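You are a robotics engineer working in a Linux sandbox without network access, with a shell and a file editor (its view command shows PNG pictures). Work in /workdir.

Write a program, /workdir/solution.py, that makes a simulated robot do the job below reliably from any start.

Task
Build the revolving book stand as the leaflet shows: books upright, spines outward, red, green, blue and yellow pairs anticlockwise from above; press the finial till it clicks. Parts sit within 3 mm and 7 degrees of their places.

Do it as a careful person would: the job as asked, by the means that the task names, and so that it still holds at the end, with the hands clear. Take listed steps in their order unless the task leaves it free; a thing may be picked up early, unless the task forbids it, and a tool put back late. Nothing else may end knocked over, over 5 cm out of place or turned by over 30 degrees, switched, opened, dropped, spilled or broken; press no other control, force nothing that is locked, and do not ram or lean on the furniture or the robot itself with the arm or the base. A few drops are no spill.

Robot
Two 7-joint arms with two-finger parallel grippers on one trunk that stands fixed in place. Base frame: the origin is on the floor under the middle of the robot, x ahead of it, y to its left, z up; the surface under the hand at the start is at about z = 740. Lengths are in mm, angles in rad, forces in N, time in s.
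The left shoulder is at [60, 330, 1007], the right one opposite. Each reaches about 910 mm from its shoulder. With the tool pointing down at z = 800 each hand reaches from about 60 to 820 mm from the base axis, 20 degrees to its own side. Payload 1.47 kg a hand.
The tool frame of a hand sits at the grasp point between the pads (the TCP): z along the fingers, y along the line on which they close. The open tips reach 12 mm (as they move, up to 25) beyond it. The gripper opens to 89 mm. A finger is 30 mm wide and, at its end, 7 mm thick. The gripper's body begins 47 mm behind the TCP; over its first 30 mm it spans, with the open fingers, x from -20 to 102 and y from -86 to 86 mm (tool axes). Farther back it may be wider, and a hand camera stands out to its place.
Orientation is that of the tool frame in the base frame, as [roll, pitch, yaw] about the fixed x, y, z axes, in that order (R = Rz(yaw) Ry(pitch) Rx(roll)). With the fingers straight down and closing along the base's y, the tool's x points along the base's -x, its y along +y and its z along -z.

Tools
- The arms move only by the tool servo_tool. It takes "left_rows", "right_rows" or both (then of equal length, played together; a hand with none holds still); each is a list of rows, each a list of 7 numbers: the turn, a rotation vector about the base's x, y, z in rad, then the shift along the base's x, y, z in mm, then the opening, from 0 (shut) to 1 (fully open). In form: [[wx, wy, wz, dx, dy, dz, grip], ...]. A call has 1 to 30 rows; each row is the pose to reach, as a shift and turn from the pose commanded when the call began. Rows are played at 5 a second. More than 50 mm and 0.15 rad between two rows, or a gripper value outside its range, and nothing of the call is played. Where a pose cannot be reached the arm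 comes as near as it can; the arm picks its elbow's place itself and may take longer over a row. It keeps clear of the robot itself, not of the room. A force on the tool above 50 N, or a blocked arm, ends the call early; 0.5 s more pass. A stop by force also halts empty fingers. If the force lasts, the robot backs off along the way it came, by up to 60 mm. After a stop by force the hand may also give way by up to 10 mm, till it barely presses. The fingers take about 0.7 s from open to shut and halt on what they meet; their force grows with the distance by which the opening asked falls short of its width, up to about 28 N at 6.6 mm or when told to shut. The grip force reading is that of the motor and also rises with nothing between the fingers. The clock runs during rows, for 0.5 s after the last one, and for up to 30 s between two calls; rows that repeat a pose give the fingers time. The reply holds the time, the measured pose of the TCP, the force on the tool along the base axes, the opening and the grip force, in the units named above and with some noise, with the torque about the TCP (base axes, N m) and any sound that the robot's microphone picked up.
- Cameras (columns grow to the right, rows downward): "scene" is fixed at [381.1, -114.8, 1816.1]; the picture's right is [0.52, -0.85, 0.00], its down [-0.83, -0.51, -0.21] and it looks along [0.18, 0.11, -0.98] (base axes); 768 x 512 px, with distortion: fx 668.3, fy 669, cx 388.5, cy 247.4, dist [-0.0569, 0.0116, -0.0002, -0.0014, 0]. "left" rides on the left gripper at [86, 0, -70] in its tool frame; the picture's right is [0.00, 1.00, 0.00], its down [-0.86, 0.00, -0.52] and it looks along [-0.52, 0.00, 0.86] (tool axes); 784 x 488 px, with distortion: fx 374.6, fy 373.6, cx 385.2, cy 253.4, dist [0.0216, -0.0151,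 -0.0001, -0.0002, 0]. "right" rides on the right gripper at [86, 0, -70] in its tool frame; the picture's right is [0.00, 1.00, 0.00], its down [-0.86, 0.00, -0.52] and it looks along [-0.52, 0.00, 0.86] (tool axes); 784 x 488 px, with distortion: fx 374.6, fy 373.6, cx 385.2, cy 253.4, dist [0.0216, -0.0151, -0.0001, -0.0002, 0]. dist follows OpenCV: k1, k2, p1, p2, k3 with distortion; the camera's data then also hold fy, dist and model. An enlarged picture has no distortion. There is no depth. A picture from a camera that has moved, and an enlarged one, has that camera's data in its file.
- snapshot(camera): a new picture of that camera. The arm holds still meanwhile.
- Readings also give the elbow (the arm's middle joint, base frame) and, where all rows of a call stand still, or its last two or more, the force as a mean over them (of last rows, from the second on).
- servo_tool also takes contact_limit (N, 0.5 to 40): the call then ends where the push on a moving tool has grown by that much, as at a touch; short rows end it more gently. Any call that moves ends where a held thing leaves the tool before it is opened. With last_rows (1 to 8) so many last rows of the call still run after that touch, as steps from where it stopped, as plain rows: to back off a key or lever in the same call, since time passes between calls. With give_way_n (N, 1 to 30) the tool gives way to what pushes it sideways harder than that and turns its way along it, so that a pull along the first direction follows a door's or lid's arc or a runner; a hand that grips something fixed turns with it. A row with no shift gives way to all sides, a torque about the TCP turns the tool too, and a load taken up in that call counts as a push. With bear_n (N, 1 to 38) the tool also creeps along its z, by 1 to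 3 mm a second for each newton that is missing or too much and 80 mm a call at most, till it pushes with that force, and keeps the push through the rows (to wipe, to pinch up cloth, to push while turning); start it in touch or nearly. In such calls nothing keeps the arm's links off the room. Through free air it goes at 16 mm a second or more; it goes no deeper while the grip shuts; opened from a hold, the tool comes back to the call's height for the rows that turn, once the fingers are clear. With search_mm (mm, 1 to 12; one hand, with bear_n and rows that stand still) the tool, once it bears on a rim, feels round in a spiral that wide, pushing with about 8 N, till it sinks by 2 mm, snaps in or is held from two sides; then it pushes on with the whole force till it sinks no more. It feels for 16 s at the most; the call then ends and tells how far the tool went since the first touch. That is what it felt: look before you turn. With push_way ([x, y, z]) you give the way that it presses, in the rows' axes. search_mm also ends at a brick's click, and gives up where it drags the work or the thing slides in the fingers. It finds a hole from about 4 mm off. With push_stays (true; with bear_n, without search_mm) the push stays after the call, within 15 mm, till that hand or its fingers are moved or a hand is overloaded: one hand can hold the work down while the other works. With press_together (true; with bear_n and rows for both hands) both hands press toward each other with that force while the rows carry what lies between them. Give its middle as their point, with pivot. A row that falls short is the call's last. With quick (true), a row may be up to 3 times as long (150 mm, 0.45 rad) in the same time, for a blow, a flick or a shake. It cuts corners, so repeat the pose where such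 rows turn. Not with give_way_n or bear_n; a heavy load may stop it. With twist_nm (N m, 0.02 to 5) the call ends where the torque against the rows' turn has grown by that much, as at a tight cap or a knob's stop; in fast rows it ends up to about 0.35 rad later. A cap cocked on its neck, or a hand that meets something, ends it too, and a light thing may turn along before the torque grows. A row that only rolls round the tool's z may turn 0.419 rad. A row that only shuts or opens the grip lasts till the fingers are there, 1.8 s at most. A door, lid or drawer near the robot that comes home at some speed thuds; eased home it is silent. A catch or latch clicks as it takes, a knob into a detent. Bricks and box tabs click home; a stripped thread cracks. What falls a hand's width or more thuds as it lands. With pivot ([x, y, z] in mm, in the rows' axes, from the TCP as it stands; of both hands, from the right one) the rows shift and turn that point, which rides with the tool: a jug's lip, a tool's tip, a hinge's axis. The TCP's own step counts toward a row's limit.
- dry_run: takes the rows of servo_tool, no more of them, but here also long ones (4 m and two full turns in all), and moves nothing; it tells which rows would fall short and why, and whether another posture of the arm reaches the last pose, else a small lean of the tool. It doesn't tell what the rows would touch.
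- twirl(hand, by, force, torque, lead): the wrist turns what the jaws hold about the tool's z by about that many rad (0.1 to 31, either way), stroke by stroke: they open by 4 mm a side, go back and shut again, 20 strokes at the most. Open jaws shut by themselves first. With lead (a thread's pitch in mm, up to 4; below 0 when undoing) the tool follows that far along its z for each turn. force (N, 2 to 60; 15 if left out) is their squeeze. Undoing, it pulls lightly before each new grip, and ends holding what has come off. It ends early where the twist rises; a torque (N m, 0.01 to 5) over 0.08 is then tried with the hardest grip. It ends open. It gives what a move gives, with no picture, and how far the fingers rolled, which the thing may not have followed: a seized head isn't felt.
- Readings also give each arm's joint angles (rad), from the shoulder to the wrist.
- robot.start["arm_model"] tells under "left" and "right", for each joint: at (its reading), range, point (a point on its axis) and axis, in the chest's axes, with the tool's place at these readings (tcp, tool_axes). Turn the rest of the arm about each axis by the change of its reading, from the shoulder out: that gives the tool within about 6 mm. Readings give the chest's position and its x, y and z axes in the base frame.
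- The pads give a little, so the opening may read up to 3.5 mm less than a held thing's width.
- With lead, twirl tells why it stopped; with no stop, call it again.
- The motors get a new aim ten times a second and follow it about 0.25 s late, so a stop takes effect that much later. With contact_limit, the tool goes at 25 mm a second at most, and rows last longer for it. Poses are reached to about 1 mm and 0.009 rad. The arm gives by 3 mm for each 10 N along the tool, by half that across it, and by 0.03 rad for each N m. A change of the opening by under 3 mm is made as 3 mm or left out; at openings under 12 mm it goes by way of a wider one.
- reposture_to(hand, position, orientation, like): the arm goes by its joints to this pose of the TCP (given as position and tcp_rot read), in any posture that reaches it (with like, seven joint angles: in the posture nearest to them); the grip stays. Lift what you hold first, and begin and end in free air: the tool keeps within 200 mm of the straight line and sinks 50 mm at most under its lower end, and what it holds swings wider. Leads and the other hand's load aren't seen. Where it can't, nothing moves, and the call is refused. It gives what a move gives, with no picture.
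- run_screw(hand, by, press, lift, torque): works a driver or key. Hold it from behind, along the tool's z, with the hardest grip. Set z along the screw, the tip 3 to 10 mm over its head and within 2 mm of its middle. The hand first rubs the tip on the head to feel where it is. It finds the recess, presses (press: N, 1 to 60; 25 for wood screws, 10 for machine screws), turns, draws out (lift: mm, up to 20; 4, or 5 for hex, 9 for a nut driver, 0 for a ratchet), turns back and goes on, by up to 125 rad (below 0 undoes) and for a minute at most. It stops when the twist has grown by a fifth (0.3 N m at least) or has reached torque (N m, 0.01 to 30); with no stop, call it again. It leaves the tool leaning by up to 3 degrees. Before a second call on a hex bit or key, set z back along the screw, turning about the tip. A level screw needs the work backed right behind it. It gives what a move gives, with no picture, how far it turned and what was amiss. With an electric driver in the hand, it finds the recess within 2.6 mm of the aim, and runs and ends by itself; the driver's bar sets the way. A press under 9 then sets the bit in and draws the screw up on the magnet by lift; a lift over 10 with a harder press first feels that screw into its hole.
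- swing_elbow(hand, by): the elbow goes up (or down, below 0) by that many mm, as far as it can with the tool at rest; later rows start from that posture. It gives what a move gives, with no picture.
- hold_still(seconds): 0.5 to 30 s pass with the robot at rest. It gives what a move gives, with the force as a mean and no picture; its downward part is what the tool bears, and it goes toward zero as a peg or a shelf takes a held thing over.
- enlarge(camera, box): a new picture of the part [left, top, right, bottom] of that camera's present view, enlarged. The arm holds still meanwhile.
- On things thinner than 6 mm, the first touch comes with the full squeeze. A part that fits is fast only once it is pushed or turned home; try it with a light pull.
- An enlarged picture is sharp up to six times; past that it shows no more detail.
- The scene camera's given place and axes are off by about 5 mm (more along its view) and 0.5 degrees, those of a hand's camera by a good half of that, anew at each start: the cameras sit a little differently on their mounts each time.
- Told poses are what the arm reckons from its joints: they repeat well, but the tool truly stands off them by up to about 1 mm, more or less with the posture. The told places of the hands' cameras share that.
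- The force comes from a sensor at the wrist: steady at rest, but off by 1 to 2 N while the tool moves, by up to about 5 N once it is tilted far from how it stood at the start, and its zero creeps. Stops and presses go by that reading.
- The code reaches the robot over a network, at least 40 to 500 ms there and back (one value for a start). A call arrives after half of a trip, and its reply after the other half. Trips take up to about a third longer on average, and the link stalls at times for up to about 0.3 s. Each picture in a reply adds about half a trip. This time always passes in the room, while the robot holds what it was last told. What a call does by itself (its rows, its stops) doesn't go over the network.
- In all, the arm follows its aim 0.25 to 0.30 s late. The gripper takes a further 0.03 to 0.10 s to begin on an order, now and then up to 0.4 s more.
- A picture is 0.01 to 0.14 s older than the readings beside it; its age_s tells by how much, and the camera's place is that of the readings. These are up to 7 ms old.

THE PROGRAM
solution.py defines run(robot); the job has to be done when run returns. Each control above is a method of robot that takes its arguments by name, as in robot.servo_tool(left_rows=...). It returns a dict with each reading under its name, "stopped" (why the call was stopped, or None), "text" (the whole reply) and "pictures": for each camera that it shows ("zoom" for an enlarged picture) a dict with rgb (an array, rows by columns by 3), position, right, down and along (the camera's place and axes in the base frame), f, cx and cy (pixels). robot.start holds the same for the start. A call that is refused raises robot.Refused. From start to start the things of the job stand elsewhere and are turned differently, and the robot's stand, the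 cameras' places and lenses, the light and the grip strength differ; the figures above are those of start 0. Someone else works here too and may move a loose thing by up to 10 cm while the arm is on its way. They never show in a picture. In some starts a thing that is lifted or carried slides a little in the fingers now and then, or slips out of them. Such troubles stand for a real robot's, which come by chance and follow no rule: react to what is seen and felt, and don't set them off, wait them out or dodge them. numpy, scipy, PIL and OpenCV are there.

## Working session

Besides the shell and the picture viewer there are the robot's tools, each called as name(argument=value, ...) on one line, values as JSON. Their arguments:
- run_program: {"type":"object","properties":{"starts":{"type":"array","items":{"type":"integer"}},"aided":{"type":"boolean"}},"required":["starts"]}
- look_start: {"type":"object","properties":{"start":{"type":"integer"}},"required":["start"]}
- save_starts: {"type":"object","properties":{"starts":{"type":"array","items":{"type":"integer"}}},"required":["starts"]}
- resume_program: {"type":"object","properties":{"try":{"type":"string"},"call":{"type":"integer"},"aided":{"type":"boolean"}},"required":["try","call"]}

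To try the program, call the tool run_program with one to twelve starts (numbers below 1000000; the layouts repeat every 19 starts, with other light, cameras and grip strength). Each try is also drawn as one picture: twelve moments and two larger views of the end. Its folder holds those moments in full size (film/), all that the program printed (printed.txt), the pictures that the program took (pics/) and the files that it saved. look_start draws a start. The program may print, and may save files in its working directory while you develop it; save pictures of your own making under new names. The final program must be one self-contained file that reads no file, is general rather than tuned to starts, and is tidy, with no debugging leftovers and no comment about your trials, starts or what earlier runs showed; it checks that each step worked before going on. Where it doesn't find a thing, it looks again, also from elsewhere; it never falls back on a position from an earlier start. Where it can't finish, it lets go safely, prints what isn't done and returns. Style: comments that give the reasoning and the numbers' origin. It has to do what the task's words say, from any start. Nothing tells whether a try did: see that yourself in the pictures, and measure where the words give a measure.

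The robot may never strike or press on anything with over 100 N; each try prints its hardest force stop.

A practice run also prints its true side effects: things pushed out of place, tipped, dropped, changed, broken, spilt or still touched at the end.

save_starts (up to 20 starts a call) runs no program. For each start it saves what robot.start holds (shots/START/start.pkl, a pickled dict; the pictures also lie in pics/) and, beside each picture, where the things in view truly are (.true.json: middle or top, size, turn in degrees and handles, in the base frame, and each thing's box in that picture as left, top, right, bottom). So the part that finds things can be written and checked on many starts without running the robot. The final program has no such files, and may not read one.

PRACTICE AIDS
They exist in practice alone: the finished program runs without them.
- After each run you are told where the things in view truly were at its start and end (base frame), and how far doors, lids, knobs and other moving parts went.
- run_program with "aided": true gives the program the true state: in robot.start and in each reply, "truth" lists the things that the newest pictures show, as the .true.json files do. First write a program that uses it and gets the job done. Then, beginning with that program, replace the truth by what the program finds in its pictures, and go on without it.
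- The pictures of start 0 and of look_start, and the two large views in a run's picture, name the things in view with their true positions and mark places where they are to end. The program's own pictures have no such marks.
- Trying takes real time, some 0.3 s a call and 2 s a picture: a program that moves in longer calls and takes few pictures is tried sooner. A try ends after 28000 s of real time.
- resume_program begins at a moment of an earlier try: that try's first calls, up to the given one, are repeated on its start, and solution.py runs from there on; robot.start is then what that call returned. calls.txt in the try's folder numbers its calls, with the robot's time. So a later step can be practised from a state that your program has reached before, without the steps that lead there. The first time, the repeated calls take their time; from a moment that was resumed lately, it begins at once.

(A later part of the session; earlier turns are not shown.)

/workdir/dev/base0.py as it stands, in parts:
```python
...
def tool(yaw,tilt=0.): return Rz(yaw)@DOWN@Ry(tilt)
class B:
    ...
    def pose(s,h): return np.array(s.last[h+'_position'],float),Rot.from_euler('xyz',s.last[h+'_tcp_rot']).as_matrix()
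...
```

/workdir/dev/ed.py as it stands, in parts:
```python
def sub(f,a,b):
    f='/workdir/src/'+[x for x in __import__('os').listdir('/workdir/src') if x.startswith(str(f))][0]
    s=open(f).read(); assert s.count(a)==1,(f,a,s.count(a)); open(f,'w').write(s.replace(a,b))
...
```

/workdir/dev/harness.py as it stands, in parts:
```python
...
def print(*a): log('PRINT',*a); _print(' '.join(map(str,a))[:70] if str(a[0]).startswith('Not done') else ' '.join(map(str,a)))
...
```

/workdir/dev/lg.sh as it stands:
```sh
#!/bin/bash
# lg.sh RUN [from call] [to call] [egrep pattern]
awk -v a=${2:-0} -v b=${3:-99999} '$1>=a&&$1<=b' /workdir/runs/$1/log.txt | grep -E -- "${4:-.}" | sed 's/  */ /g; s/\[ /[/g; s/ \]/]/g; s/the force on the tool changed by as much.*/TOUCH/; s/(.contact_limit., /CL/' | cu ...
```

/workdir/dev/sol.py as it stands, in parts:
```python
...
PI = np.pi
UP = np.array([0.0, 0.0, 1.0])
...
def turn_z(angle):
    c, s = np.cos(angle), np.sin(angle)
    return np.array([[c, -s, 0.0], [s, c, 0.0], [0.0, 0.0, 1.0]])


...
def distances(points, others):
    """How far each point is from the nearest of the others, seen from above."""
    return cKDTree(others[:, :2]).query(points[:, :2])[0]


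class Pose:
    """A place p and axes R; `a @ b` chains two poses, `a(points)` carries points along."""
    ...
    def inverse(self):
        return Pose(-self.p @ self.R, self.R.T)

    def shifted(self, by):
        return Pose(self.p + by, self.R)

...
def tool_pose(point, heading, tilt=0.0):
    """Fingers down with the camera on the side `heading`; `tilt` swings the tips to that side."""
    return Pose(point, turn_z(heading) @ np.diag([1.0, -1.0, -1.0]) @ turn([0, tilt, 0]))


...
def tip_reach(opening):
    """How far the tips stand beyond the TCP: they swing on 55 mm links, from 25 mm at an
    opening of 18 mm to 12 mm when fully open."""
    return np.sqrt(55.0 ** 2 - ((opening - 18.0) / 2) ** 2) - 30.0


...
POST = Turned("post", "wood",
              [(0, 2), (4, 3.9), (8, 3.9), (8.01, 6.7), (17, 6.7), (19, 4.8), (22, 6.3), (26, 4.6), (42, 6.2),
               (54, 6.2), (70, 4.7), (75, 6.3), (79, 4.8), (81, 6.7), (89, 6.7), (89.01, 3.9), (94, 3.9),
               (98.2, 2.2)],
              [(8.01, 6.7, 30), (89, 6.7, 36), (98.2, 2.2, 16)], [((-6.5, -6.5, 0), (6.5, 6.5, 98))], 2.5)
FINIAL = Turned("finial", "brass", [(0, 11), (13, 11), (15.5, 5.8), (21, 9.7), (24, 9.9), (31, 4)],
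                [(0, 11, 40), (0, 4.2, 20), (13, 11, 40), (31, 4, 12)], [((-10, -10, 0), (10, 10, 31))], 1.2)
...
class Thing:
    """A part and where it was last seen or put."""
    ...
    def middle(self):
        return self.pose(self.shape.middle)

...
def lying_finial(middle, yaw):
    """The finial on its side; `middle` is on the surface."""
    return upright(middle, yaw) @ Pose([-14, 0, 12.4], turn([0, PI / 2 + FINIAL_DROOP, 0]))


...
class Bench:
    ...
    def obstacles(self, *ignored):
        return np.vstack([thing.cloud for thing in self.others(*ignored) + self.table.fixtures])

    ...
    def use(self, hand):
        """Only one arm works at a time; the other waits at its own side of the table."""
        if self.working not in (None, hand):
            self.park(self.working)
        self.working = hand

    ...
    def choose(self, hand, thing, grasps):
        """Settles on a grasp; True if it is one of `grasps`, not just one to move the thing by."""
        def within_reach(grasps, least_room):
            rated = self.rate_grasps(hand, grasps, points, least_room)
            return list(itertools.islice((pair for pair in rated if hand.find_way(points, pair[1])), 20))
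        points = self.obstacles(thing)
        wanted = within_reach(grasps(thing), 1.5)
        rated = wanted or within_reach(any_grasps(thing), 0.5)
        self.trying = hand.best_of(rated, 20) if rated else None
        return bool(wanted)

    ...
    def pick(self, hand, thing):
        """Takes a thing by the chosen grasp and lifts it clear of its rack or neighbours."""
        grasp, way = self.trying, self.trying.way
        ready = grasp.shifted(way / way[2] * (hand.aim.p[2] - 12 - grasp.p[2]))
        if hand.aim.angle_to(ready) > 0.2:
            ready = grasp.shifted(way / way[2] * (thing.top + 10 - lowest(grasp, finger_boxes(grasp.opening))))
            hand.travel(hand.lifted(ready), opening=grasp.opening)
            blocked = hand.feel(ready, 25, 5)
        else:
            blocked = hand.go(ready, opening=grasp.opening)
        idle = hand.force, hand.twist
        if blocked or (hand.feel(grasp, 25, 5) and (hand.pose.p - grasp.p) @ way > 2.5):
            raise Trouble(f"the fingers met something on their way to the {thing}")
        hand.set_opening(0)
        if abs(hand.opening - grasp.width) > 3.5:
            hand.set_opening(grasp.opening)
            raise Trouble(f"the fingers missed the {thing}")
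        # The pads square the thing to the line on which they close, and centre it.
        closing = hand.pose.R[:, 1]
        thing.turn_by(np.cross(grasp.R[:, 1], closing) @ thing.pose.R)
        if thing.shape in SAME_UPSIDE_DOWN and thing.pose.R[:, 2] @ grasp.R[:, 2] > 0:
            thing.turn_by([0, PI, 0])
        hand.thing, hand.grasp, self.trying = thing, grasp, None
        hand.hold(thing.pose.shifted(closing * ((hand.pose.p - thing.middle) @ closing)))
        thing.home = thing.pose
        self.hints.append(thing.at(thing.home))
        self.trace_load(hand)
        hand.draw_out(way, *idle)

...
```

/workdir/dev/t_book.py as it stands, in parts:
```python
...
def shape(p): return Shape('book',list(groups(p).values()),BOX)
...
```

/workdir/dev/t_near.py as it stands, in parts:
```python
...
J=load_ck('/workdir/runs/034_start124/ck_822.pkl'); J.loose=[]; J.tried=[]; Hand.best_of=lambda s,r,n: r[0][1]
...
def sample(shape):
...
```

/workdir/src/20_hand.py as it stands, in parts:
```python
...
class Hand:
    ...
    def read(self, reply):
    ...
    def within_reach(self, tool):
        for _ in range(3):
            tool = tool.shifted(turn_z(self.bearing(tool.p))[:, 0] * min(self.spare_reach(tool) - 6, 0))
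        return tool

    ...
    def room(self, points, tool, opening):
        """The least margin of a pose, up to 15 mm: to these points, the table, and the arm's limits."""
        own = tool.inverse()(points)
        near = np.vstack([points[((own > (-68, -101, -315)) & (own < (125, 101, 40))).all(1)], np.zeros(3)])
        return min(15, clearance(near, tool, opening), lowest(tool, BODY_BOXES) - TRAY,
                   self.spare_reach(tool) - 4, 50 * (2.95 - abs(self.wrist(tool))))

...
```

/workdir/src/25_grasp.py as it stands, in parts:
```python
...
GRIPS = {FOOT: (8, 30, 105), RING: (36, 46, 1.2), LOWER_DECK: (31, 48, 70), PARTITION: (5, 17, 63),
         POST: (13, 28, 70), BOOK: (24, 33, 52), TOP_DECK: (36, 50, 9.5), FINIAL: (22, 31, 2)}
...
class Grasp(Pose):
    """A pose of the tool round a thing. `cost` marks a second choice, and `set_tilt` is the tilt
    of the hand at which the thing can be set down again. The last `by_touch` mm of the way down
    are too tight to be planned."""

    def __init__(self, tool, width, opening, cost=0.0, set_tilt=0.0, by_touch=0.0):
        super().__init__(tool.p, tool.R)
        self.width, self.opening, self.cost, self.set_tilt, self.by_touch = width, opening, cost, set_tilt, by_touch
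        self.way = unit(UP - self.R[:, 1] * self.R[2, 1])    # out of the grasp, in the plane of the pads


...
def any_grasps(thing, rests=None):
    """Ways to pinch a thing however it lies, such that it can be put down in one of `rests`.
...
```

```bash
cd /workdir && cat src/40_job.py
```

```text
# ---------------------------------------------------------------------------------------------
# The leaflet's steps.
# ---------------------------------------------------------------------------------------------

ATTEMPTS = 12


def next_offset(misses, offset, pushed, pitch):
    """Where to aim after a miss. A tapered lead-in pushes the load toward its hole, so such a push
    is followed, twice at most. Else the aims spread outward evenly, as a sunflower's seeds lie."""
    if 0.5 < norm(pushed[:2]) < 2 and misses % 3:
        return offset + 1.5 * at_height(pushed, 0)
    return pitch * np.sqrt(misses) * turn_z(2.4 * misses)[:, 0]


class Job(Bench):
    """Each step starts from what is seen to be there, so it can be repeated after a mishap."""

    def __init__(self, robot):
        super().__init__(robot)
        self.flaws = {}
        # A picture with nothing usable in it may only fail deep in the arithmetic.
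        self.troubles = Trouble, robot.Refused, ValueError, IndexError, cv2.error

    def steps(self):
        left, right = self.left, self.right
        # Side 2 faces the robot, as the red pair faces the reader in the leaflet.
        books = [(f"{cover} book {number + 1}", cover, seat)
                 for side, cover in enumerate(PAIRS) for number, seat in enumerate(BOOK_SEATS[(side + 2) % 4])]
        return [("looking the kit over", left, self.look_over),
                ("the foot", left, self.site_foot),
                ("the bearing ring", left, self.fit_ring),
                ("the lower deck", left, self.fit_lower_deck),
                ("setting up the right camera", right, self.set_up_right),
                *[(f"partition {side + 1}", left, partial(self.fit_partition, side)) for side in range(4)],
                *[(f"post {side + 1}", right, partial(self.fit_post, side)) for side in range(4)],
                *[(book[0], right, partial(self.fit_book, *book)) for book in books],
                ("checking the posts", right, self.check_posts),
                *[(f"checking {book[0]}", right, partial(self.fit_book, *book)) for book in reversed(books)],
                *[(f"checking partition {side + 1}", left, partial(self.right_partition, side)) for side in range(4)],
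                ("the top deck", left, self.fit_top_deck),
                ("the finial", left, self.fit_finial)]

    def work(self, steps):
        for done, step in enumerate(steps):
            if not self.attempt(*step):
                print("Not done:", ", ".join(name for name, _, _ in steps[done:]))
                break
        for flaw in self.flaws.values():
            print("Not right:", flaw)
        for hand in (self.left, self.right):
            for action in (self.free, self.let_go, self.park):
                try:
                    action(hand)
                except self.troubles as trouble:
                    print(f"clearing the {hand.side} hand: {trouble}")

    def attempt(self, name, hand, step):
        """Does a step; after any trouble it frees the hand, looks afresh and tries again."""
        self.hints, self.tried, self.doubted = [], [], []
        place = None
        for attempt in range(ATTEMPTS):
            idle = None
            try:
                if attempt and self.table:
                    self.recover(hand, place, attempt)
                self.use(hand)
                idle = hand.aim
                step()
                return True
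            except self.troubles as trouble:
                print(f"{name}, attempt {attempt + 1}: {trouble}")
                self.tried += [self.trying] if self.trying else []
                self.trying = None
                if not attempt or idle not in (None, hand.aim):
                    place = self.working.pose.p
        return False

    def recover(self, hand, place, attempt):
        """Looks where the trouble arose, and over ever more of the table while a part is missing."""
        self.free(self.working)
        self.use(hand)
        self.look_round(hand, place, attempt)
        for looker in (hand, self.left if hand is self.right else self.right):
            if self.lacks(hand):
                self.survey(looker, attempt)

    def free(self, hand):
        """Puts a load back where it came from. After a slip the fingers may have shut on the spindle."""
        if hand.thing:
            self.set_down(hand, hand.thing.home)
        elif hand.opening > hand.asked_opening + 3:
            hand.set_opening(hand.opening + 9)

    def let_go(self, hand):
        """The last resort: lowers a load where it is until it rests."""
        if hand.thing:
            hand.lower(TABLE)
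            hand.release()

    def wanted(self, shape, cover=None, ease=lambda thing: 0):
        """A loose part of a kind: one that has fallen beside the stand, where it may be in the way,
        or else the easiest."""
        found = self.loose_ones(shape, cover)
        if not found:
            raise Trouble(f"no {Thing(shape, None, cover)} is in sight")
        return max(found, key=lambda thing: (norm((thing.middle - self.spindle)[:2]) < 150, ease(thing)))

    def arrived(self, shape, goal, cover=None, within=(3, 3, 4)):
        """A loose part that is at its place already, as when it slipped on the last stretch."""
        self.hints.append(Thing(shape, goal))
        return next((thing for thing in self.loose_ones(shape, cover) if thing.pose.R[2, 2] > 0.995
                     and (abs(goal.inverse()(thing.pose.p)) < within).all()), None)

    def leave(self, hand, goal):
        """Lets go, and looks whether the part sits within 3 mm of its place."""
        thing = hand.thing
        hand.release()
        hand.rise(CROSSING + 30 * (thing.shape is TOP_DECK))
        thing.pose = goal
        for aside, least in ((0, SEEN), (45, FAINT)):
            if aside:
                hand.go(hand.beside(hand.aim, aside))
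            fit = self.fit(thing, [hand.look(thing.cloud)], 0.5, 0.5, 0.015, 0.015)
            if fit.support > least and norm(fit.pose.p - goal.p) < 3:
                thing.pose = fit.pose
                return
        raise Trouble(f"the {thing} does not sit in its place")

    def build_in(self, thing, seat=None):
        self.loose.remove(thing)
        self.built.append(thing)
        thing.seat = seat

    def look_over(self):
        for hand in (self.right, self.left):
            if not self.overviews[hand.side]:
                self.survey(hand)
        self.calibrate_on(self.left, self.wanted(LOWER_DECK))
        self.loose = [thing for thing in self.loose if thing.shape is LOWER_DECK or thing.shape in PARTS_OF["right"]]
        self.review(self.left)

    def set_up_right(self):
        self.calibrate_on(self.right, self.deck)
        self.loose = [thing for thing in self.loose if thing.shape in PARTS_OF["left"]]
        # A part that has been overlooked could be knocked over on the way to its neighbour.
        for attempt in range(3):
            self.survey(self.right, attempt)
            if not self.lacks(self.right):
                break

    # ----- Parts that go over the spindle -----

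    def site_foot(self):
        """The foot stays where it is if both arms reach all round it, nothing tall is near and it
        does not hem the finial in; else it goes to the nearest bare spot where that holds."""
        foot = self.wanted(FOOT)
        places, bare = self.spots(foot)
        places = np.vstack([foot.pose.p, places[bare > 76]])
        tall = self.obstacles(foot)
        lack = (np.maximum(135 - distances(places, tall[tall[:, 2] > DECK_SEAT + 8]), 0)
                + np.maximum(distances(places, SHOULDER["left"][None]) - 610, 0)
                + np.maximum(distances(places, SHOULDER["right"][None]) - 540, 0))
        for finial in self.loose_ones(FINIAL):
            if not self.rate_grasps(self.left, any_grasps(finial), self.obstacles(finial), 3):
                lack += np.maximum(115 - distances(places, finial.middle[None]), 0)
        best = np.argmin(lack + 0.02 * distances(places, places[:1]) + 5 * (np.arange(len(places)) > 0))
        if best:
            self.take(self.left, foot)
            self.set_down(self.left, upright(places[best], foot.pose.yaw))
            for ring in self.loose_ones(RING):
                if norm(ring.pose.p - places[0]) < 30:
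                    ring.pose = ring.pose.shifted(places[best] - places[0])

    def see_foot(self, hand, yaw, aside):
        """Finds the spindle, with the load held so far aside as not to hide the foot."""
        foot = self.wanted(FOOT)
        hand.travel(hand.beside(hand.holding_at(upright(at_height(self.spindle, CROSSING), yaw)), aside))
        fit = self.fit(foot, [hand.look(foot.cloud)], 2.5, 0, 0, 0, upright(self.spindle))
        if fit.support < SEEN:
            self.loose.remove(foot)
            raise Trouble("the foot is not where it was")
        foot.pose = fit.pose

    def thread(self, hand, yaw, z):
        """Lowers the load over the spindle, whose tip is a lead-in of 2 mm, to the height z."""
        thing, offset = hand.thing, np.zeros(3)
        hand.travel(hand.holding_at(upright(at_height(self.spindle, SPINDLE_TOP + 18), yaw)))
        for count in range(12):
            if count % 3 == 0:
                self.see_load(hand)
                if thing.shape is FINIAL:
                    self.see_deck(hand)
            hand.settle(upright(at_height(self.spindle + offset, SPINDLE_TOP + 2.5), yaw))
            before = thing.pose.p
            if self.put(hand, z, 5):
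                return
            offset = next_offset(count + 1, offset, thing.pose.p - before, 1.0)
            hand.go(hand.aim.shifted(UP * (SPINDLE_TOP + 8 - thing.pose.p[2])), speed=60)
        raise Trouble(f"the {thing} does not go down the spindle")

    def fit_ring(self):
        self.site_foot()
        hand, height = self.left, TABLE + FOOT_HEIGHT
        if not self.arrived(RING, upright(at_height(self.spindle, height)), within=6):
            ring = self.wanted(RING)
            self.take(hand, ring)
            self.see_foot(hand, ring.pose.yaw, 0)
            # The spindle nears the palm 68 mm down; from there the ring slides the rest by itself.
            self.thread(hand, ring.pose.yaw, SPINDLE_TOP - 66)
            self.leave(hand, upright(at_height(self.spindle, height)))

    def fit_lower_deck(self):
        hand, foot, deck = self.left, self.wanted(FOOT), self.wanted(LOWER_DECK)
        if not self.arrived(LOWER_DECK, upright(at_height(self.spindle, DECK_SEAT))):
            self.fit_ring()
            # The stand would cover, or bar the gripper from, a finial that lies close by.
            finial = self.wanted(FINIAL)
            if norm((finial.middle - self.spindle)[:2]) < 175:
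                self.take(hand, finial, any_grasps)
                self.set_aside(hand)
            self.take(hand, deck)
            self.see_foot(hand, 0.0, 175)
            self.thread(hand, 0.0, DECK_SEAT)
            self.leave(hand, upright(at_height(self.spindle, DECK_SEAT)))
        self.deck = deck
        self.loose = [thing for thing in self.loose if thing.shape not in (FOOT, RING, LOWER_DECK)]
        self.built = [foot, Thing(RING, foot.pose.shifted(UP * FOOT_HEIGHT)), deck]

    def fit_top_deck(self):
        hand, top = self.left, self.wanted(TOP_DECK)
        if not self.arrived(TOP_DECK, upright(at_height(self.spindle, TOP_SEAT), self.deck.pose.yaw)):
            # The top deck will hide the stand, so this hand measures it beforehand.
            hand.travel(tool_pose(at_height(self.spindle, 980), hand.bearing(self.spindle)), opening=FULL_OPENING)
            self.see_deck(hand)
            self.take(hand, top)
            yaw = top.pose.yaw + wrap(self.deck.pose.yaw - top.pose.yaw, PI / 2)
            self.thread(hand, yaw, TOP_SEAT)
            self.leave(hand, upright(at_height(self.spindle, TOP_SEAT), yaw))
        for thing in self.built:
            thing.seat = top.pose.inverse() @ thing.pose
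        self.build_in(top)
        self.deck = top

    def fit_finial(self):
        hand, goal = self.left, upright(at_height(self.spindle, FINIAL_SEAT))
        if any(finial.top < SPINDLE_TOP + 8 for finial in self.loose_ones(FINIAL)) or not self.see_finial(hand, goal):
            self.take(hand, self.wanted(FINIAL))
            hand.clicked = False
            # A tilted hand clears the top deck only across the middle of a side.
            yaws = self.deck.pose.yaw - heading_of(hand.holding_at(goal)) + np.arange(4) * PI / 2
            self.thread(hand, self.easiest(hand, [upright(goal.p + UP * 20, yaw) for yaw in yaws]).yaw, SPINDLE_TOP - 7)
            hand.release(50)
            if not self.see_finial(hand, goal):
                raise Trouble("the finial is not on the spindle")
        self.press_finial(hand)
        if not (hand.clicked and self.see_finial(hand, goal)):
            raise Trouble("the finial has not clicked home")

    def see_finial(self, hand, goal):
        """Goes above the spindle; True if the finial stands on it."""
        hand.rise(SPINDLE_TOP + 45)
        hand.travel(tool_pose(at_height(goal.p, SPINDLE_TOP + 70), hand.bearing(goal.p)), opening=50)
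        return best_fit(FINIAL, goal, [hand.look(goal(FINIAL.cloud))], np.array([1, 1, 2, 0.02, 0.02, 0])).support > 0.6

    def press_finial(self, hand):
        """Presses with the shut fingertips, about 4 N harder at each step, until the click is heard.
        The arm bends sideways under the push, so it is steered not to drag the stand along."""
        hand.set_opening(0)
        above, idle = hand.aim, hand.force
        hand.feel(above.shifted(-UP * 18), 25, 4)
        hand.feel(above.shifted(-UP * 32), 7, 4)
        for _ in range(16):
            push = hand.force - idle
            if hand.clicked or push[2] > 37:
                break
            hand.play(hand.leg(hand.aim, hand.aim.shifted(at_height(0.15 * push, -2)), 4))
        hand.go(above, speed=60)

    # ----- Parts that stand on the lower deck -----

    def see_deck(self, hand):
        view = hand.look(self.deck.cloud)
        if not self.see_stand([view]):
            raise Trouble("the stand is not where it was")
        return view

    def easiest(self, hand, goals):
        """Of like goals the one with room for the hand, the camera outward and the wrist at ease."""
        points, rated = self.obstacles(hand.thing), []
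        for goal in goals:
            tool, outward = hand.holding_at(goal), at_height(goal.p - self.spindle, 0)
            rated.append((min(hand.room(points, tool, hand.grasp.opening), 10) - 0.3 * hand.strain(tool)
                          - tool.R[2, 2] * tool.R[:, 0] @ outward / (norm(outward) + 1), tool))
        return hand.best_of(rated, 5) @ hand.held

    def carry(self, hand, goal):
        """Brings the load above its place on the deck. It goes low and round the stand, on the side
        away from the table's edge, so as not to be carried over the work."""
        end = hand.lifted(hand.holding_at(goal), POST_TIPS + 12)
        start, goal = (complex(*(pose.p - self.spindle)[:2]) for pose in (hand.aim, end))
        if abs(start) < 160 or max(hand.aim.R[2, 2], end.R[2, 2]) > -0.99:
            return hand.travel(end)
        tops = [thing.top for thing in self.others(hand.thing, *self.built)]
        hand.rise(max([TRAY + 70] + tops + [TRAY + shape.size[2] for shape, _ in self.missing()]) + 14)
        first, last = np.angle(start), np.angle(goal)
        if abs(last - first) > 3.4 and abs(last) > 2.4:
            last = first + wrap(last - first)
        # The way meets and leaves a circle of 160 mm round the spindle along its tangents.
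        last = np.clip(first, last - 0.9, last + 0.9)
        first += np.clip(last - first, *np.arccos(160 / abs(start)) * np.array([-1, 1]))
        via = [at_height(self.spindle + 160 * turn_z(angle)[:, 0], hand.aim.p[2])
               for angle in np.linspace(first, last, 8)]
        high = Pose(at_height(via[-1], max(end.p[2], hand.aim.p[2])), end.R)
        hand.go(high, via)
        hand.ease()
        hand.go(end)

    def plug(self, hand, shape, seat, turns, within):
        """Sets a partition or post into its 9 mm deep socket. Sliding it about would only turn the
        deck along, so after a miss it is lifted and tried again a little to one side."""
        thing = self.arrived(shape, self.deck.pose @ seat)
        if not thing:
            thing = self.wanted(shape)
            self.take(hand, thing)
            seat = self.deck.pose.inverse() @ self.easiest(
                hand, [self.deck.pose @ seat @ upright([0, 0, 0], 2 * PI * k / turns) for k in range(turns)])
            self.carry(hand, self.deck.pose @ seat)
            self.see_load(hand)
            self.see_deck(hand)
            offset, pitch = np.zeros(3), 0.33 if hand.aim.R[2, 2] < -0.99 else 0.8
            for count in range(24):
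                if count % 3 == 0:
                    hand.go(hand.holding_at(self.deck.pose @ seat.shifted(at_height(0.1 * seat.p, 26))), speed=120)
                    self.see_load(hand)
                    self.see_deck(hand)
                goal = self.deck.pose @ seat
                hand.settle(goal.shifted(UP * 11 + offset), within)
                before = thing.pose.p
                if self.put(hand, goal.p[2], 7 if count else 4):
                    break
                offset = next_offset(count + 1, offset, thing.pose.p - before, pitch)
                hand.go(hand.aim.shifted(UP * (goal.p[2] + 12 - thing.pose.p[2])))
            else:
                raise Trouble(f"the {thing} does not go into the deck")
            self.leave(hand, goal)
        self.build_in(thing, seat)

    def fit_partition(self, side):
        self.plug(self.left, PARTITION, PARTITION_SEATS[side], 2, 0.35)

    def right_partition(self, side):
        """A partition has so much play in its slot that a jolt can leave it leaning by 4 degrees, its
        middle 3 mm off. The fingers, closed almost onto its top, set it upright again."""
        hand, name = self.left, f"partition {side + 1}"
        thing = [thing for thing in self.built if thing.shape is PARTITION][side]
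        heading = min((0, PI), key=lambda heading: hand.strain(top_grasp(thing, heading)))
        for _ in range(3):
            hand.travel(hand.lifted(top_grasp(thing, heading)), opening=26)
            view = self.see_deck(hand)
            fit = max((self.fit(thing, [view], 0.4, 0.3, 0.008, 0.01, nudged(thing.pose, [0, 0, 0, lean, 0, 0], 4.5 * UP))
                       for lean in (0, -0.07, 0.07)), key=lambda fit: fit.support)
            if fit.support > SEEN and fit.pose.angle_to(thing.pose) < 0.035:
                return
            # The tips stay 3 mm above the books.
            if hand.feel(top_grasp(thing, heading, higher=19), 25, 4):
                raise Trouble(f"the fingers met something on their way to {name}")
            hand.set_opening(6.5)
            hand.set_opening(26)
        self.flaws[name] = f"{name} does not stand upright"

    def fit_post(self, side):
        if not self.built_at(POST, POST_SEATS[side]):
            self.plug(self.right, POST, POST_SEATS[side], 16, 0.6)

    def refit_posts(self):
        for side in range(4):
            self.fit_post(side)

    def check_posts(self):
        self.look_round(self.right, self.spindle)
        self.refit_posts()

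    def fit_book(self, name, cover, seat):
        """Brings a book to its seat; if one is there already, sees that it has not been disturbed."""
        hand = self.right
        if self.loose_ones(POST):
            self.refit_posts()
        for book in self.built_at(BOOK, seat):
            self.built.remove(book)
            self.loose.append(book)
        book = self.arrived(BOOK, self.deck.pose @ seat @ Pose([12, 0, 0]), cover, (20, 5, 4))
        if not book or book.pose.angle_to(self.deck.pose @ seat) > 0.25:
            book = self.wanted(BOOK, cover, lambda book: max(
                [-99] + [worth for worth, _ in self.rate_grasps(hand, book_grasps(book), self.obstacles(book))]))
            self.take(hand, book)
            self.shelve(hand, seat @ Pose([BOOK_OUT, 0, 0]))
        off = self.push_book(hand, book, seat)
        self.flaws.pop(name, None)
        if norm(off.p) > 3 or abs(off.yaw) > np.radians(7):
            self.flaws[name] = f"{name} stands {norm(off.p):.1f} mm and {abs(np.degrees(off.yaw)):.0f} degrees off"
        self.build_in(book, seat @ off)

    def shelve(self, hand, seat):
        """Stands the book in the hand on the deck. It comes down leaning 2 degrees outward, onto the
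        deck's edge, so that it settles inward when let go and cannot rock off."""
        self.hints.append(Thing(BOOK, self.deck.pose @ seat))
        seat = nudged(seat, [0, 0, 0, 0, 0.035, 0], BOOK.middle)
        self.carry(hand, self.deck.pose @ seat)
        self.see_load(hand)
        self.see_deck(hand)
        hand.settle(self.deck.pose @ seat.shifted(UP * 92), 1.0)
        if hand.feel(hand.holding_at(self.deck.pose @ seat.shifted(UP * 16)), 25, 4):
            raise Trouble(f"the {hand.thing} met something on its way down")
        self.see_load(hand)
        self.see_deck(hand)
        goal = self.deck.pose @ seat
        for _ in range(4):
            hand.settle(goal.shifted(UP * 5))
            hand.lower(goal.p[2], 3)
            # A book that has sagged in the fingers meanwhile leans the wrong way.
            self.see_load(hand)
            if hand.thing.pose.p[2] < goal.p[2] + 3 and hand.thing.pose.angle_to(goal) < 0.035:
                hand.release(30)
                return hand.go(hand.aim.shifted(goal.R[:, 0] * 8 + UP * 22), speed=60)
        raise Trouble(f"the {hand.thing} does not go down onto the deck")

    def see_book(self, hand, book, seat):
        """How a book on the deck stands against its seat."""
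        was = self.deck.pose.inverse() @ book.pose
        view = self.see_deck(hand)
        guess = self.deck.pose @ upright(at_height(was.p, PLATE), was.yaw)
        fit = self.fit(book, [view], 1.2, 0.2, 0.004, 0.03, guess)
        if fit.support < 0.65:
            fit = max(fit, self.fit(book, [view], 4, 0.2, 0.004, 0.06, guess), key=lambda fit: fit.support)
        if fit.support < SEEN:
            raise Trouble(f"the {book} does not stand on the deck")
        book.pose = fit.pose
        if spine_evidence(book, [view], self.others(book)) < -0.4:
            book.pose = book.pose @ BOOK_REVERSED
            raise Trouble(f"the {book} stands with its spine inward")
        if label_is_low(book, [view], self.others(book)):
            book.turn_by([PI, 0, 0])
            raise Trouble(f"the {book} stands on its head")
        return (self.deck.pose @ seat).inverse() @ book.pose

    def push_book(self, hand, book, seat):
        """Pushes a book home by its spine, 14 mm above the deck so that it cannot tip. The sides
        of the two fingertips, a little apart, keep it square. Returns how it then stands."""
        opening = 12.0
        tips = tool_pose([25, 0, 14], 0.0, -0.14) @ Pose([15, 0, -tip_reach(opening)])
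        hand.travel(hand.lifted(self.deck.pose @ seat @ tips), opening=opening)
        off = self.see_book(hand, book, seat)
        for _ in range(4):
            if off.p[0] < 1.5:
                break
            # The spine follows about half of the tips' sideways travel. A book that needs much
            # steering is pushed halfway, and looked at again.
            goal, aside = self.deck.pose @ seat, off([25, 0, 0])[1]
            out = 12 if off.p[0] > 17 and (abs(aside) > 0.9 or abs(off.yaw) > 0.017) else 0.5
            start = goal @ Pose([off.p[0] + 4, aside, 0]) @ tips
            hand.go(hand.lifted(start, POST_TIPS))
            if hand.feel(start, 25, 5):
                raise Trouble(f"the fingers met something on their way to the {book}")
            hand.feel(goal @ Pose([out, aside - np.clip(1.8 * aside, -4, 4), 0]) @ tips, 15, 6)
            book.pose = goal @ Pose([goal.inverse()((hand.pose @ tips.inverse()).p)[0], 0, 0])
            hand.go(hand.aim.shifted(goal.R[:, 0] * 8), speed=60)
            hand.rise()
            off = self.see_book(hand, book, seat)
        if off.p[0] > 3:
            raise Trouble(f"the {book} does not go home")
        return off


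def run(robot):
    job = Job(robot)
    job.work(job.steps())
```

```bash
cd /workdir && cat dev/go.sh dev/mk.sh dev/drive.py dev/x_old.py dev/ed.py; ls runs/034_start124; grep -n "FINIAL\b.*=\|FINIAL_DROOP =\|^POST\b\|^BROAD\|^TRAYS" -A1 src/12_shapes.py src/10_base.py | head -30; sed -n 1,120p src/10_base.py
```

```text
#!/bin/bash
# go.sh [stop step name] [checkpoint file] : builds the logging version
cd /workdir; python3 - "$@" <<'Q'
import sys,base64,os
a=sys.argv[1:]+['','']
open('dev/_cfg.py','w').write('_SKIP=%r\n_STOP=%r\n_CK=%r\n'%(os.environ.get('SKIP','@'),a[0],base64.b64encode(open(a[1],'rb').read()).decode() if a[1] else ''))
Q
dev/mk.sh dev/_cfg.py dev/harness.py dev/drive.py
#!/bin/bash
# concatenates src/*.py (and any extra files) into solution.py
cd /workdir; python3 - "$@" <<'P'
import sys,glob
parts=[open(f).read().strip('\n') for f in sorted(glob.glob('src/*.py'))+sys.argv[1:]]
s='\n\n\n'.join(parts)+'\n'
compile(s,'solution.py','exec')
open('solution.py','w').write(s)
open('dev/sol.py','w').write('\n\n\n'.join(parts[:len(parts)-len(sys.argv)+1])+'\n')
P
import re as _re, io as _io, zlib as _zl
_SH={s.name:s for s in (FOOT,RING,LOWER_DECK,TOP_DECK,PARTITION,POST,FINIAL,BOOK,LEAFLET,*TRAYS)}
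class _P(_pk.Pickler):
    def persistent_id(s,o):
        if isinstance(o,Shape): return o.name
        if isinstance(o,_Spy): return 'robot'
def _vget(s):
    d=dict(s.__dict__); d.pop('smooth'); d.pop('masks',None); d['rgb']=cv2.imencode('.jpg',s.rgb,[1,95])[1]; return d
def _vset(s,d):
    s.__dict__.update(d); s.rgb=cv2.imdecode(d['rgb'],1); s.smooth=cv2.GaussianBlur(s.rgb.astype(np.float32),(0,0),0.9); s.masks={}
View.__getstate__=_vget; View.__setstate__=_vset
import sys as _sys, types as _ty
_m=_ty.ModuleType('_ck'); _sys.modules['_ck']=_m
for _c in (Job,Hand,View,Pose,Thing,Grasp,Table): _c.__module__='_ck'; setattr(_m,_c.__name__,_c)
def _wrap(cls,name,show):
    f=getattr(cls,name)
    def g(s,*a,**k):
        r=f(s,*a,**k); log(name.upper(),*show(s,r,*a)); return r
    setattr(cls,name,g)
_wrap(Bench,'restock',lambda s,r,*a:['missing',[(k.name,c) for k,c in s.missing() if k in a[2]],len(s.table.fixtures),'; '.join('%s %s %.0f%s'%(t,t.pose.p.round(),np.degrees(t.pose.yaw),'' if t.stands else ' up %s'%t.pose.R[2]) for t in s.loose[::-1] if t.shape in a[2])])
_pick=Bench.pick
def _pick2(s,h,t):
    g=s.trying
    log('PICK',t,ps(t.pose),'up',t.pose.R[2],'bottom',float(t.bottom),*(['grasp',ps(g),'w',float(g.width),'room',float(h.room(s.obstacles(t),g,g.opening)),'cost',float(g.cost),'set',float(g.set_tilt)] if g else []))
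    return _pick(s,h,t)
Bench.pick=_pick2
_wrap(Job,'see_finial',lambda s,r,*a:[float(r)])
_wrap(Bench,'calibrate_on',lambda s,r,h,d:[h.mount.p,np.degrees(turn_vector(h.mount.R))])
_sl=Bench.see_load
def _sl2(s,h):
    was=h.held
    try: _sl(s,h)
    finally: log('SEE_LOAD',h.thing,'n',len(h.trace.edges),'moved',h.held.p-was.p,np.degrees(turn_vector(h.held.R@was.R.T)))
Bench.see_load=_sl2
_wrap(Hand,'lower',lambda s,r,*a:[s.thing,r,s.thing.pose.p,float(a[0])])
_wrap(Hand,'settle',lambda s,r,*a:[ps(a[0].inverse()@s.thing.pose)])
_wrap(Job,'see_book',lambda s,r,*a:[ps(r)])
_att=Job.attempt
def _attempt(s,name,hand,step):
    if name==_STOP: raise SystemExit
    if _re.search(_SKIP,name): return True
    log('STEP',name)
    tr=s.__dict__.pop('troubles')
    b=_io.BytesIO(); _P(b).dump((s,name,_N[0])); open('ck_%d.pkl'%_N[0],'wb').write(b.getvalue())
    s.troubles=tr
    return _att(s,name,hand,step)
Job.attempt=_attempt
def run(robot):
    robot=_Spy(robot)
    if _CK:
        class U(_pk.Unpickler):
            def persistent_load(s,i): return robot if i=='robot' else _SH[i]
        import base64
        job,first,_N[0]=U(_io.BytesIO(base64.b64decode(_CK))).load()
        job.troubles=Trouble,robot.Refused,ValueError,IndexError,cv2.error
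    else: job,first=Job(robot),None
    try:
        steps=list(job.steps()); k=[n for n,_,_ in steps].index(first) if first else 0
        if hasattr(job,'work'): job.work(steps[k:])
        else:
            for st in steps[k:]: job.attempt(*st)
    except SystemExit: pass
    except Trouble as t: print(t)
    except Exception: print(_tb.format_exc()[-700:])
    _dump([job.left,job.right])
_cal=calibrate
def calibrate(*a):
    r=_cal(*a); log('MISFIT',r[1]); return r
Grasp.by_touch=0.0
def sub(f,a,b):
    f='/workdir/src/'+[x for x in __import__('os').listdir('/workdir/src') if x.startswith(str(f))][0]
    s=open(f).read(); assert s.count(a)==1,(f,a,s.count(a)); open(f,'w').write(s.replace(a,b))
def between(f,a,b,new):
    """replaces from a up to (not including) b; b=None: to the end"""
    f='/workdir/src/'+[x for x in __import__('os').listdir('/workdir/src') if x.startswith(str(f))][0]
    s=open(f).read(); assert s.count(a)==1,(f,a,s.count(a)); i=s.index(a); j=s.index(b,i+1) if b else len(s)
    open(f,'w').write(s[:i]+new+s[j:])
calls.txt
ck_0.pkl
ck_107.pkl
ck_136.pkl
ck_185.pkl
ck_213.pkl
ck_244.pkl
ck_270.pkl
ck_298.pkl
ck_348.pkl
ck_376.pkl
ck_405.pkl
ck_443.pkl
ck_48.pkl
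ck_482.pkl
ck_530.pkl
ck_589.pkl
ck_625.pkl
ck_663.pkl
ck_699.pkl
ck_74.pkl
ck_741.pkl
ck_749.pkl
ck_752.pkl
ck_754.pkl
ck_756.pkl
ck_758.pkl
ck_760.pkl
ck_762.pkl
ck_766.pkl
ck_768.pkl
ck_773.pkl
ck_777.pkl
ck_779.pkl
ck_781.pkl
ck_822.pkl
dump.pkl
film
film.png
log.txt
pics
printed.txt
solution.py
src/12_shapes.py:128:POST = Turned("post", "wood",
src/12_shapes.py-129-              [(0, 2), (4, 3.9), (8, 3.9), (8.01, 6.7), (17, 6.7), (19, 4.8), (22, 6.3), (26, 4.6), (42, 6.2),
--
src/12_shapes.py:133:FINIAL = Turned("finial", "brass", [(0, 11), (13, 11), (15.5, 5.8), (21, 9.7), (24, 9.9), (31, 4)],
src/12_shapes.py-134-                [(0, 11, 40), (0, 4.2, 20), (13, 11, 40), (31, 4, 12)], [((-10, -10, 0), (10, 10, 31))], 1.2)
src/12_shapes.py:135:FINIAL_DROOP = 0.11    # on its side it tips by this angle onto its bulb
src/12_shapes.py-136-# A book's spine faces its +x and bears a label near the top. The pages lie a little inside the covers.
--
src/12_shapes.py:149:BROAD = (FOOT, LOWER_DECK, TOP_DECK)    # too broad to tip over, or to be turned over
src/12_shapes.py-150-WEIGHTS = {FOOT: 11.5, LOWER_DECK: 3.0, TOP_DECK: 1.7}    # N, by the wrist's sensor; the rest weigh under 1
--
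src/12_shapes.py:160:TRAYS = [tray("left tray", 170, 145, [((x - 8, -110, 8), (x + 8, -70, 23)) for x in RACK_SLOTS]),
src/12_shapes.py-161-         tray("right tray", 135, 125, [((-110, -105, 8), (-80, 105, 18))])]
"""Builds the revolving book stand in the leaflet's order."""
import itertools
from collections import Counter
from contextlib import suppress
from functools import partial

import cv2
import numpy as np
from scipy import ndimage
from scipy.spatial import cKDTree
from scipy.spatial.transform import Rotation

PI = np.pi
UP = np.array([0.0, 0.0, 1.0])
TABLE = 740.0
TRAY = 748.0
FULL_OPENING = 89.0
SHOULDER = {"left": np.array([60.0, 330.0, 1007.0]), "right": np.array([60.0, -330.0, 1007.0])}
CAMERA_TILT = 0.543


class Trouble(Exception):
    """A step did not work out."""


class OutOfReach(Trouble):
    """An arm stopped short in free air."""


def turn(vector):
    return Rotation.from_rotvec(np.array(vector, float)).as_matrix()


def turn_z(angle):
    c, s = np.cos(angle), np.sin(angle)
    return np.array([[c, -s, 0.0], [s, c, 0.0], [0.0, 0.0, 1.0]])


def turn_vector(matrix):
    return Rotation.from_matrix(matrix).as_rotvec()


def wrap(angle, period=2 * PI):
    return (angle + period / 2) % period - period / 2


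def norm(vector):
    return float(np.linalg.norm(vector))


def unit(vector):
    return vector / norm(vector)


def grid(*axes):
    return np.stack(np.meshgrid(*axes, indexing="ij"), axis=-1).reshape(-1, len(axes)).astype(float)


def at_height(point, z):
    return np.array([point[0], point[1], z], float)


def distances(points, others):
    """How far each point is from the nearest of the others, seen from above."""
    return cKDTree(others[:, :2]).query(points[:, :2])[0]


class Pose:
    """A place p and axes R; `a @ b` chains two poses, `a(points)` carries points along."""

    def __init__(self, p=(0, 0, 0), R=np.eye(3)):
        self.p, self.R = np.array(p, float), np.array(R, float)

    def __call__(self, points):
        return np.asarray(points, float) @ self.R.T + self.p

    def __matmul__(self, other):
        return Pose(self(other.p), self.R @ other.R)

    def inverse(self):
        return Pose(-self.p @ self.R, self.R.T)

    def shifted(self, by):
        return Pose(self.p + by, self.R)

    def toward(self, other, share):
        return Pose(self.p + share * (other.p - self.p), turn(share * turn_vector(other.R @ self.R.T)) @ self.R)

    def angle_to(self, other):
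        return norm(turn_vector(self.R @ other.R.T))

    @property
    def yaw(self):
        """Taken from the y axis, which stays level when a hand tilts about its closing line."""
        return float(np.arctan2(-self.R[0, 1], self.R[1, 1]))


def upright(point, yaw=0.0):
    return Pose(point, turn_z(yaw))


def nudged(pose, step, about=(0, 0, 0)):
    """The pose after a shift and a turn (six numbers) in its own axes, about a point of its own."""
    R = turn(step[3:])
    return pose @ Pose(np.add(step[:3], about) - R @ about, R)


def tool_pose(point, heading, tilt=0.0):
    """Fingers down with the camera on the side `heading`; `tilt` swings the tips to that side."""
    return Pose(point, turn_z(heading) @ np.diag([1.0, -1.0, -1.0]) @ turn([0, tilt, 0]))


def heading_of(tool):
    return wrap(tool.yaw + PI)


def tip_reach(opening):
    """How far the tips stand beyond the TCP: they swing on 55 mm links, from 25 mm at an
    opening of 18 mm to 12 mm when fully open."""
    return np.sqrt(55.0 ** 2 - ((opening - 18.0) / 2) ** 2) - 30.0
```

```bash
cd /workdir && W=170 dev/lg.sh 034_start124 822 960 'PRINT|PICK|STEP|RESTOCK' | head -40; sed -n 900,912p runs/034_start124/calls.txt | cut -c1-200
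```

```text
822 1209 STEP the finial
830 1216 PICK finial [521.75 67.83 760.89] yaw 156.46 lean [-65.4 23.33] up [-0.99 0. -0.13] bottom 748.00 grasp [511.83 72.15 784.28] yaw 156.46 lean [20.92 -8.95] w 22.
839 1233 PRINT the finial, attempt 1: the finial slipped out of the fingers
848 1248 RESTOCK missing [] 3 finial [521. 67. 759.] 157 up [-0.99 -0. -0.12]
857 1261 PICK finial [521.88 67.11 760.93] yaw 157.40 lean [-66.26 22.4] up [-0.99 0. -0.13] bottom 748.00 grasp [511.89 71.27 784.32] yaw 157.40 lean [21.07 -8.61] w 22.
888 1317 PICK finial [649.39 251.67 752.66] yaw 90.84 lean [-0.84 83.17] up [-0.99 0. -0.12] bottom 740.00 grasp [649.16 266.94 770.81] yaw -89.16 lean [0.22 -15.37] w 22
903 1342 PRINT the finial, attempt 2: the finial slipped out of the fingers
918 1374 RESTOCK missing [] 3 finial [535. -19. 751.] 106 up [-0.99 0. -0.11]
929 1405 PICK finial [535.29 -18.66 751.98] yaw 106.27 lean [-16.22 73.15] up [-1. -0. -0.08] bottom 740.00 grasp [534.87 -0.98 771.86] yaw -163.73 lean [-23.45 -10.9] w 
932 1414 PRINT the finial, attempt 3: the fingers met something on their way to the finial
943 1431 RESTOCK missing [] 3 finial [535. -19. 751.] 107 up [-0.99 -0. -0.12]
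953 1446 PICK finial [535.73 -18.68 751.98] yaw 106.58 lean [-16.53 72.84] up [-1. -0. -0.08] bottom 740.00 grasp [535.21 -0.99 771.87] yaw -163.42 lean [-23.38 -11.05] w
957 1456 PRINT the finial, attempt 4: the fingers met something on their way to the finial
900 1336.2 s dry_run
901 1337.8 s servo_tool
902 1338.8 s swing_elbow
903 1342.0 s servo_tool
904 1343.1 s swing_elbow
905 1348.1 s servo_tool
906 1351.8 s servo_tool
907 1353.0 s swing_elbow
908 1353.1 s snapshot
909 1355.1 s servo_tool
910 1356.3 s swing_elbow
911 1363.4 s reposture_to
912 1366.5 s servo_tool
```

```bash
cd /workdir/dev && export OMP_NUM_THREADS=1 OPENBLAS_NUM_THREADS=1 && python3 - <<'E'
from ed import *
sub(25,'''    of the hand at which the thing can be set down again. The last `by_touch` mm of the way down
    are too tight to be planned."""

    def __init__(self, tool, width, opening, cost=0.0, set_tilt=0.0, by_touch=0.0):
        super().__init__(tool.p, tool.R)
        self.width, self.opening, self.cost, self.set_tilt, self.by_touch = width, opening, cost, set_tilt, by_touch
''','''    of the hand at which the thing can be set down again. The last `by_touch` mm of the way down
    are too tight to be planned. A grasp that is `askew` may hold the thing at more than its width."""

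    def __init__(self, tool, width, opening, cost=0.0, set_tilt=0.0, by_touch=0.0, askew=False):
        super().__init__(tool.p, tool.R)
        self.width, self.opening, self.cost = width, opening, cost
        self.set_tilt, self.by_touch, self.askew = set_tilt, by_touch, askew
''')
open('/workdir/src/25_grasp.py','a').write('''

def askew_grasps(thing):
    """Close by the stand the wide gripper fits only side on, however a round part lies there. Such a
    pinch turns the part or holds it askew, so it serves only to get it out into the open."""
    if thing.shape not in (POST, FINIAL) or abs(thing.pose.R[2, 2]) > 0.5:
        return []
    grasps, width = [], GRIPS[thing.shape][0]
    for along, heading, tilt in itertools.product((0, -28, 28) if thing.shape is POST else (-3,),
                                                  np.arange(24) * PI / 12, (-0.45, 0, 0.4, 0.75, 1.05)):
        tips = tool_pose(thing.middle + along * thing.pose.R[:, 2], heading, tilt) @ Pose([0, 0, 14])
        tips = tips.shifted(UP * (thing.bottom + 1.2 + 15 * abs(np.sin(tilt)) - tips.p[2]))
        x, y, _ = (turn_z(-heading) @ (thing.cloud - tips.p).T)
        opening = 2 * abs(y[abs(x) < 20 + 20 * abs(tilt)]).max() + 9
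        if opening < 80:
            grasps.append(Grasp(tips @ Pose([0, 0, -tip_reach(width)]), width, opening,
                                0.2 * opening + 2 * abs(tilt), tilt, askew=True))
    return grasps
''')
sub(30,'''        rated = wanted or within_reach(any_grasps(thing), 0.5)
''','''        rated = wanted or within_reach(any_grasps(thing), 0.5) or within_reach(askew_grasps(thing), 0.5)
''')
sub(30,'''        if abs(hand.opening - grasp.width) > 3.5:
''','''        if not grasp.width - 3.5 < hand.opening < (grasp.opening if grasp.askew else grasp.width + 3.5):
''')
E
cd /workdir && dev/mk.sh && cd dev && time python3 t_near.py
```

```text
False (array([534.7 ,  -0.26, 772.55]), array([-0.39, -0.22, -0.9 ]), array([0.39, 0.22, 0.9 ])) 0.4133584499359131
finial 0.6s fail [(-10, 93), (-7, 95), (-4, 89), (-3, 101), (0, 89), (4, 90), (5, 91), (7, 114), (7, 107), (7, 95), (9, 100), (11, 106), (12, 106), (13, 116), (13, 98), (13, 102), (15, 104), (16, 100), (17, 94), (17, 92), (20, 120), (25, 102), (28, 137), (30, 142), (38, 135)] ok [-2, 10, 10, 14, 19, 19, 20, 20, 23, 23, 24, 25, 26, 26]
book 1.1s fail [] ok [-2, -1, 15, 17, 18, 19, 28, 29, 31, 31, 35, 40, 41, 47]
post 0.5s fail [(-4, 83), (12, 93), (12, 92), (21, 96)] ok [-9, 4, 6, 22, 26, 27, 29, 31, 34, 42, 45, 50, 50, 50]
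real	1m38.880s
user	1m38.769s
sys	0m0.072s
```

```bash
cd /workdir/dev && export OMP_NUM_THREADS=1 OPENBLAS_NUM_THREADS=1 && cat > t_near2.py <<'E'
exec(open('t_near.py').read().split("t=Thing(FINIAL,lying_finial(np.array([531.4")[0])
print('spindle',c,'yaw',J.deck.pose.yaw,[(f.shape.name,f.pose.p,f.pose.yaw) for f in J.table.fixtures])
import matplotlib; matplotlib.use('Agg')
E
python3 - <<'E'
exec(open('t_near.py').read().split("t=Thing(FINIAL,lying_finial(np.array([531.4")[0])
print('spindle',c,'yaw',J.deck.pose.yaw,[(f.shape.name,f.pose.p,f.pose.yaw) for f in J.table.fixtures])
h=J.left; pts=J.obstacles()
stand=np.vstack([b.cloud for b in J.built]); fx=np.vstack([f.cloud for f in J.table.fixtures])
for _ in range(80):
    t=sample(FINIAL); e=abs(J.deck.pose.inverse()(t.middle)[:2]).max()-76
    if e>40: continue
    J.choose(h,t,work_grasps)
    if J.trying: continue
    gs=askew_grasps(t)
    r=np.array([[h.room(p,g,g.opening) for p in (pts,stand,fx)] for g in gs])
    print(round(e),(t.middle-c).round(),len(gs),r.max(0).round(1),(r>0.5).sum(0),'rim dist',distances(t.middle[None],fx).round())
E
```

```text
spindle [446.81 -92.18 740.  ] yaw 0.03768854538712222 [('leaflet', array([652., -34., 740.]), 0.026179938779914945), ('left tray', array([434.5, 185. , 740. ]), -0.0), ('right tray', array([ 422.5, -326.5,  740. ]), -0.0)]
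13 [-52.  87.  11.] 120 [ 0.  0. 15.] [  0   0 105] rim dist [45.]
-3 [ 77. -66.  11.] 120 [ 0.  0. 15.] [ 0  0 76] rim dist [43.]
5 [38. 82. 11.] 120 [ 0.  0. 15.] [ 0  0 96] rim dist [50.]
25 [102.   1.  11.] 120 [ 0.   5.1 15. ] [ 0  1 79] rim dist [105.]
20 [100. -67.  11.] 120 [ 0.  0. 15.] [ 0  0 71] rim dist [43.]
0 [ 48. -75.  11.] 120 [ 0.  0. 15.] [ 0  0 71] rim dist [34.]
15 [ 94. -46.  11.] 120 [ 0.  0. 15.] [ 0  0 74] rim dist [63.]
7 [-72.  80.  11.] 120 [ 0.   2.8 15. ] [  0   2 106] rim dist [52.]
7 [ 86. -75.  11.] 120 [ 0.  0. 15.] [ 0  0 75] rim dist [35.]
-4 [ 75. -48.  11.] 120 [ 0.  0. 15.] [ 0  0 79] rim dist [62.]
4 [-44.  78.  11.] 120 [ 0.  0. 15.] [  0   0 106] rim dist [54.]
13 [ 92. -71.  11.] 120 [ 0.  0. 15.] [ 0  0 73] rim dist [38.]
16 [-90. -43.  11.] 120 [ 0.  0. 15.] [  0   0 101] rim dist [66.]
17 [-92.  -8.  11.] 120 [ 0.  0. 15.] [  0   0 106] rim dist [102.]
17 [94. -9. 11.] 120 [ 0.  0. 15.] [ 0  0 79] rim dist [101.]
11 [ 62. -85.  11.] 120 [ 0.  0. 15.] [ 0  0 46] rim dist [24.]
30 [110. -90.  11.] 120 [ 0.  0. 15.] [ 0  0 32] rim dist [19.]
28 [108. -84.  11.] 120 [ 0.  0. 15.] [ 0  0 48] rim dist [25.]
-7 [-71.  63.  11.] 120 [ 0.  0. 15.] [  0   0 105] rim dist [69.]
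-10 [63. 68. 11.] 120 [ 0.  0. 15.] [ 0  0 98] rim dist [64.]
13 [39. 90. 11.] 120 [ 0.2  0.2 15. ] [ 0  0 95] rim dist [42.]
12 [-63.  85.  11.] 120 [ 0.  0. 15.] [  0   0 106] rim dist [47.]
7 [-42. -85.  11.] 120 [ 0.  0. 14.] [ 0  0 45] rim dist [24.]
38 [117. -68.  11.] 120 [ 0.  0. 15.] [ 0  0 67] rim dist [42.]
9 [ 56. -84.  11.] 120 [ 0.   0.  14.2] [ 0  0 38] rim dist [26.]
```

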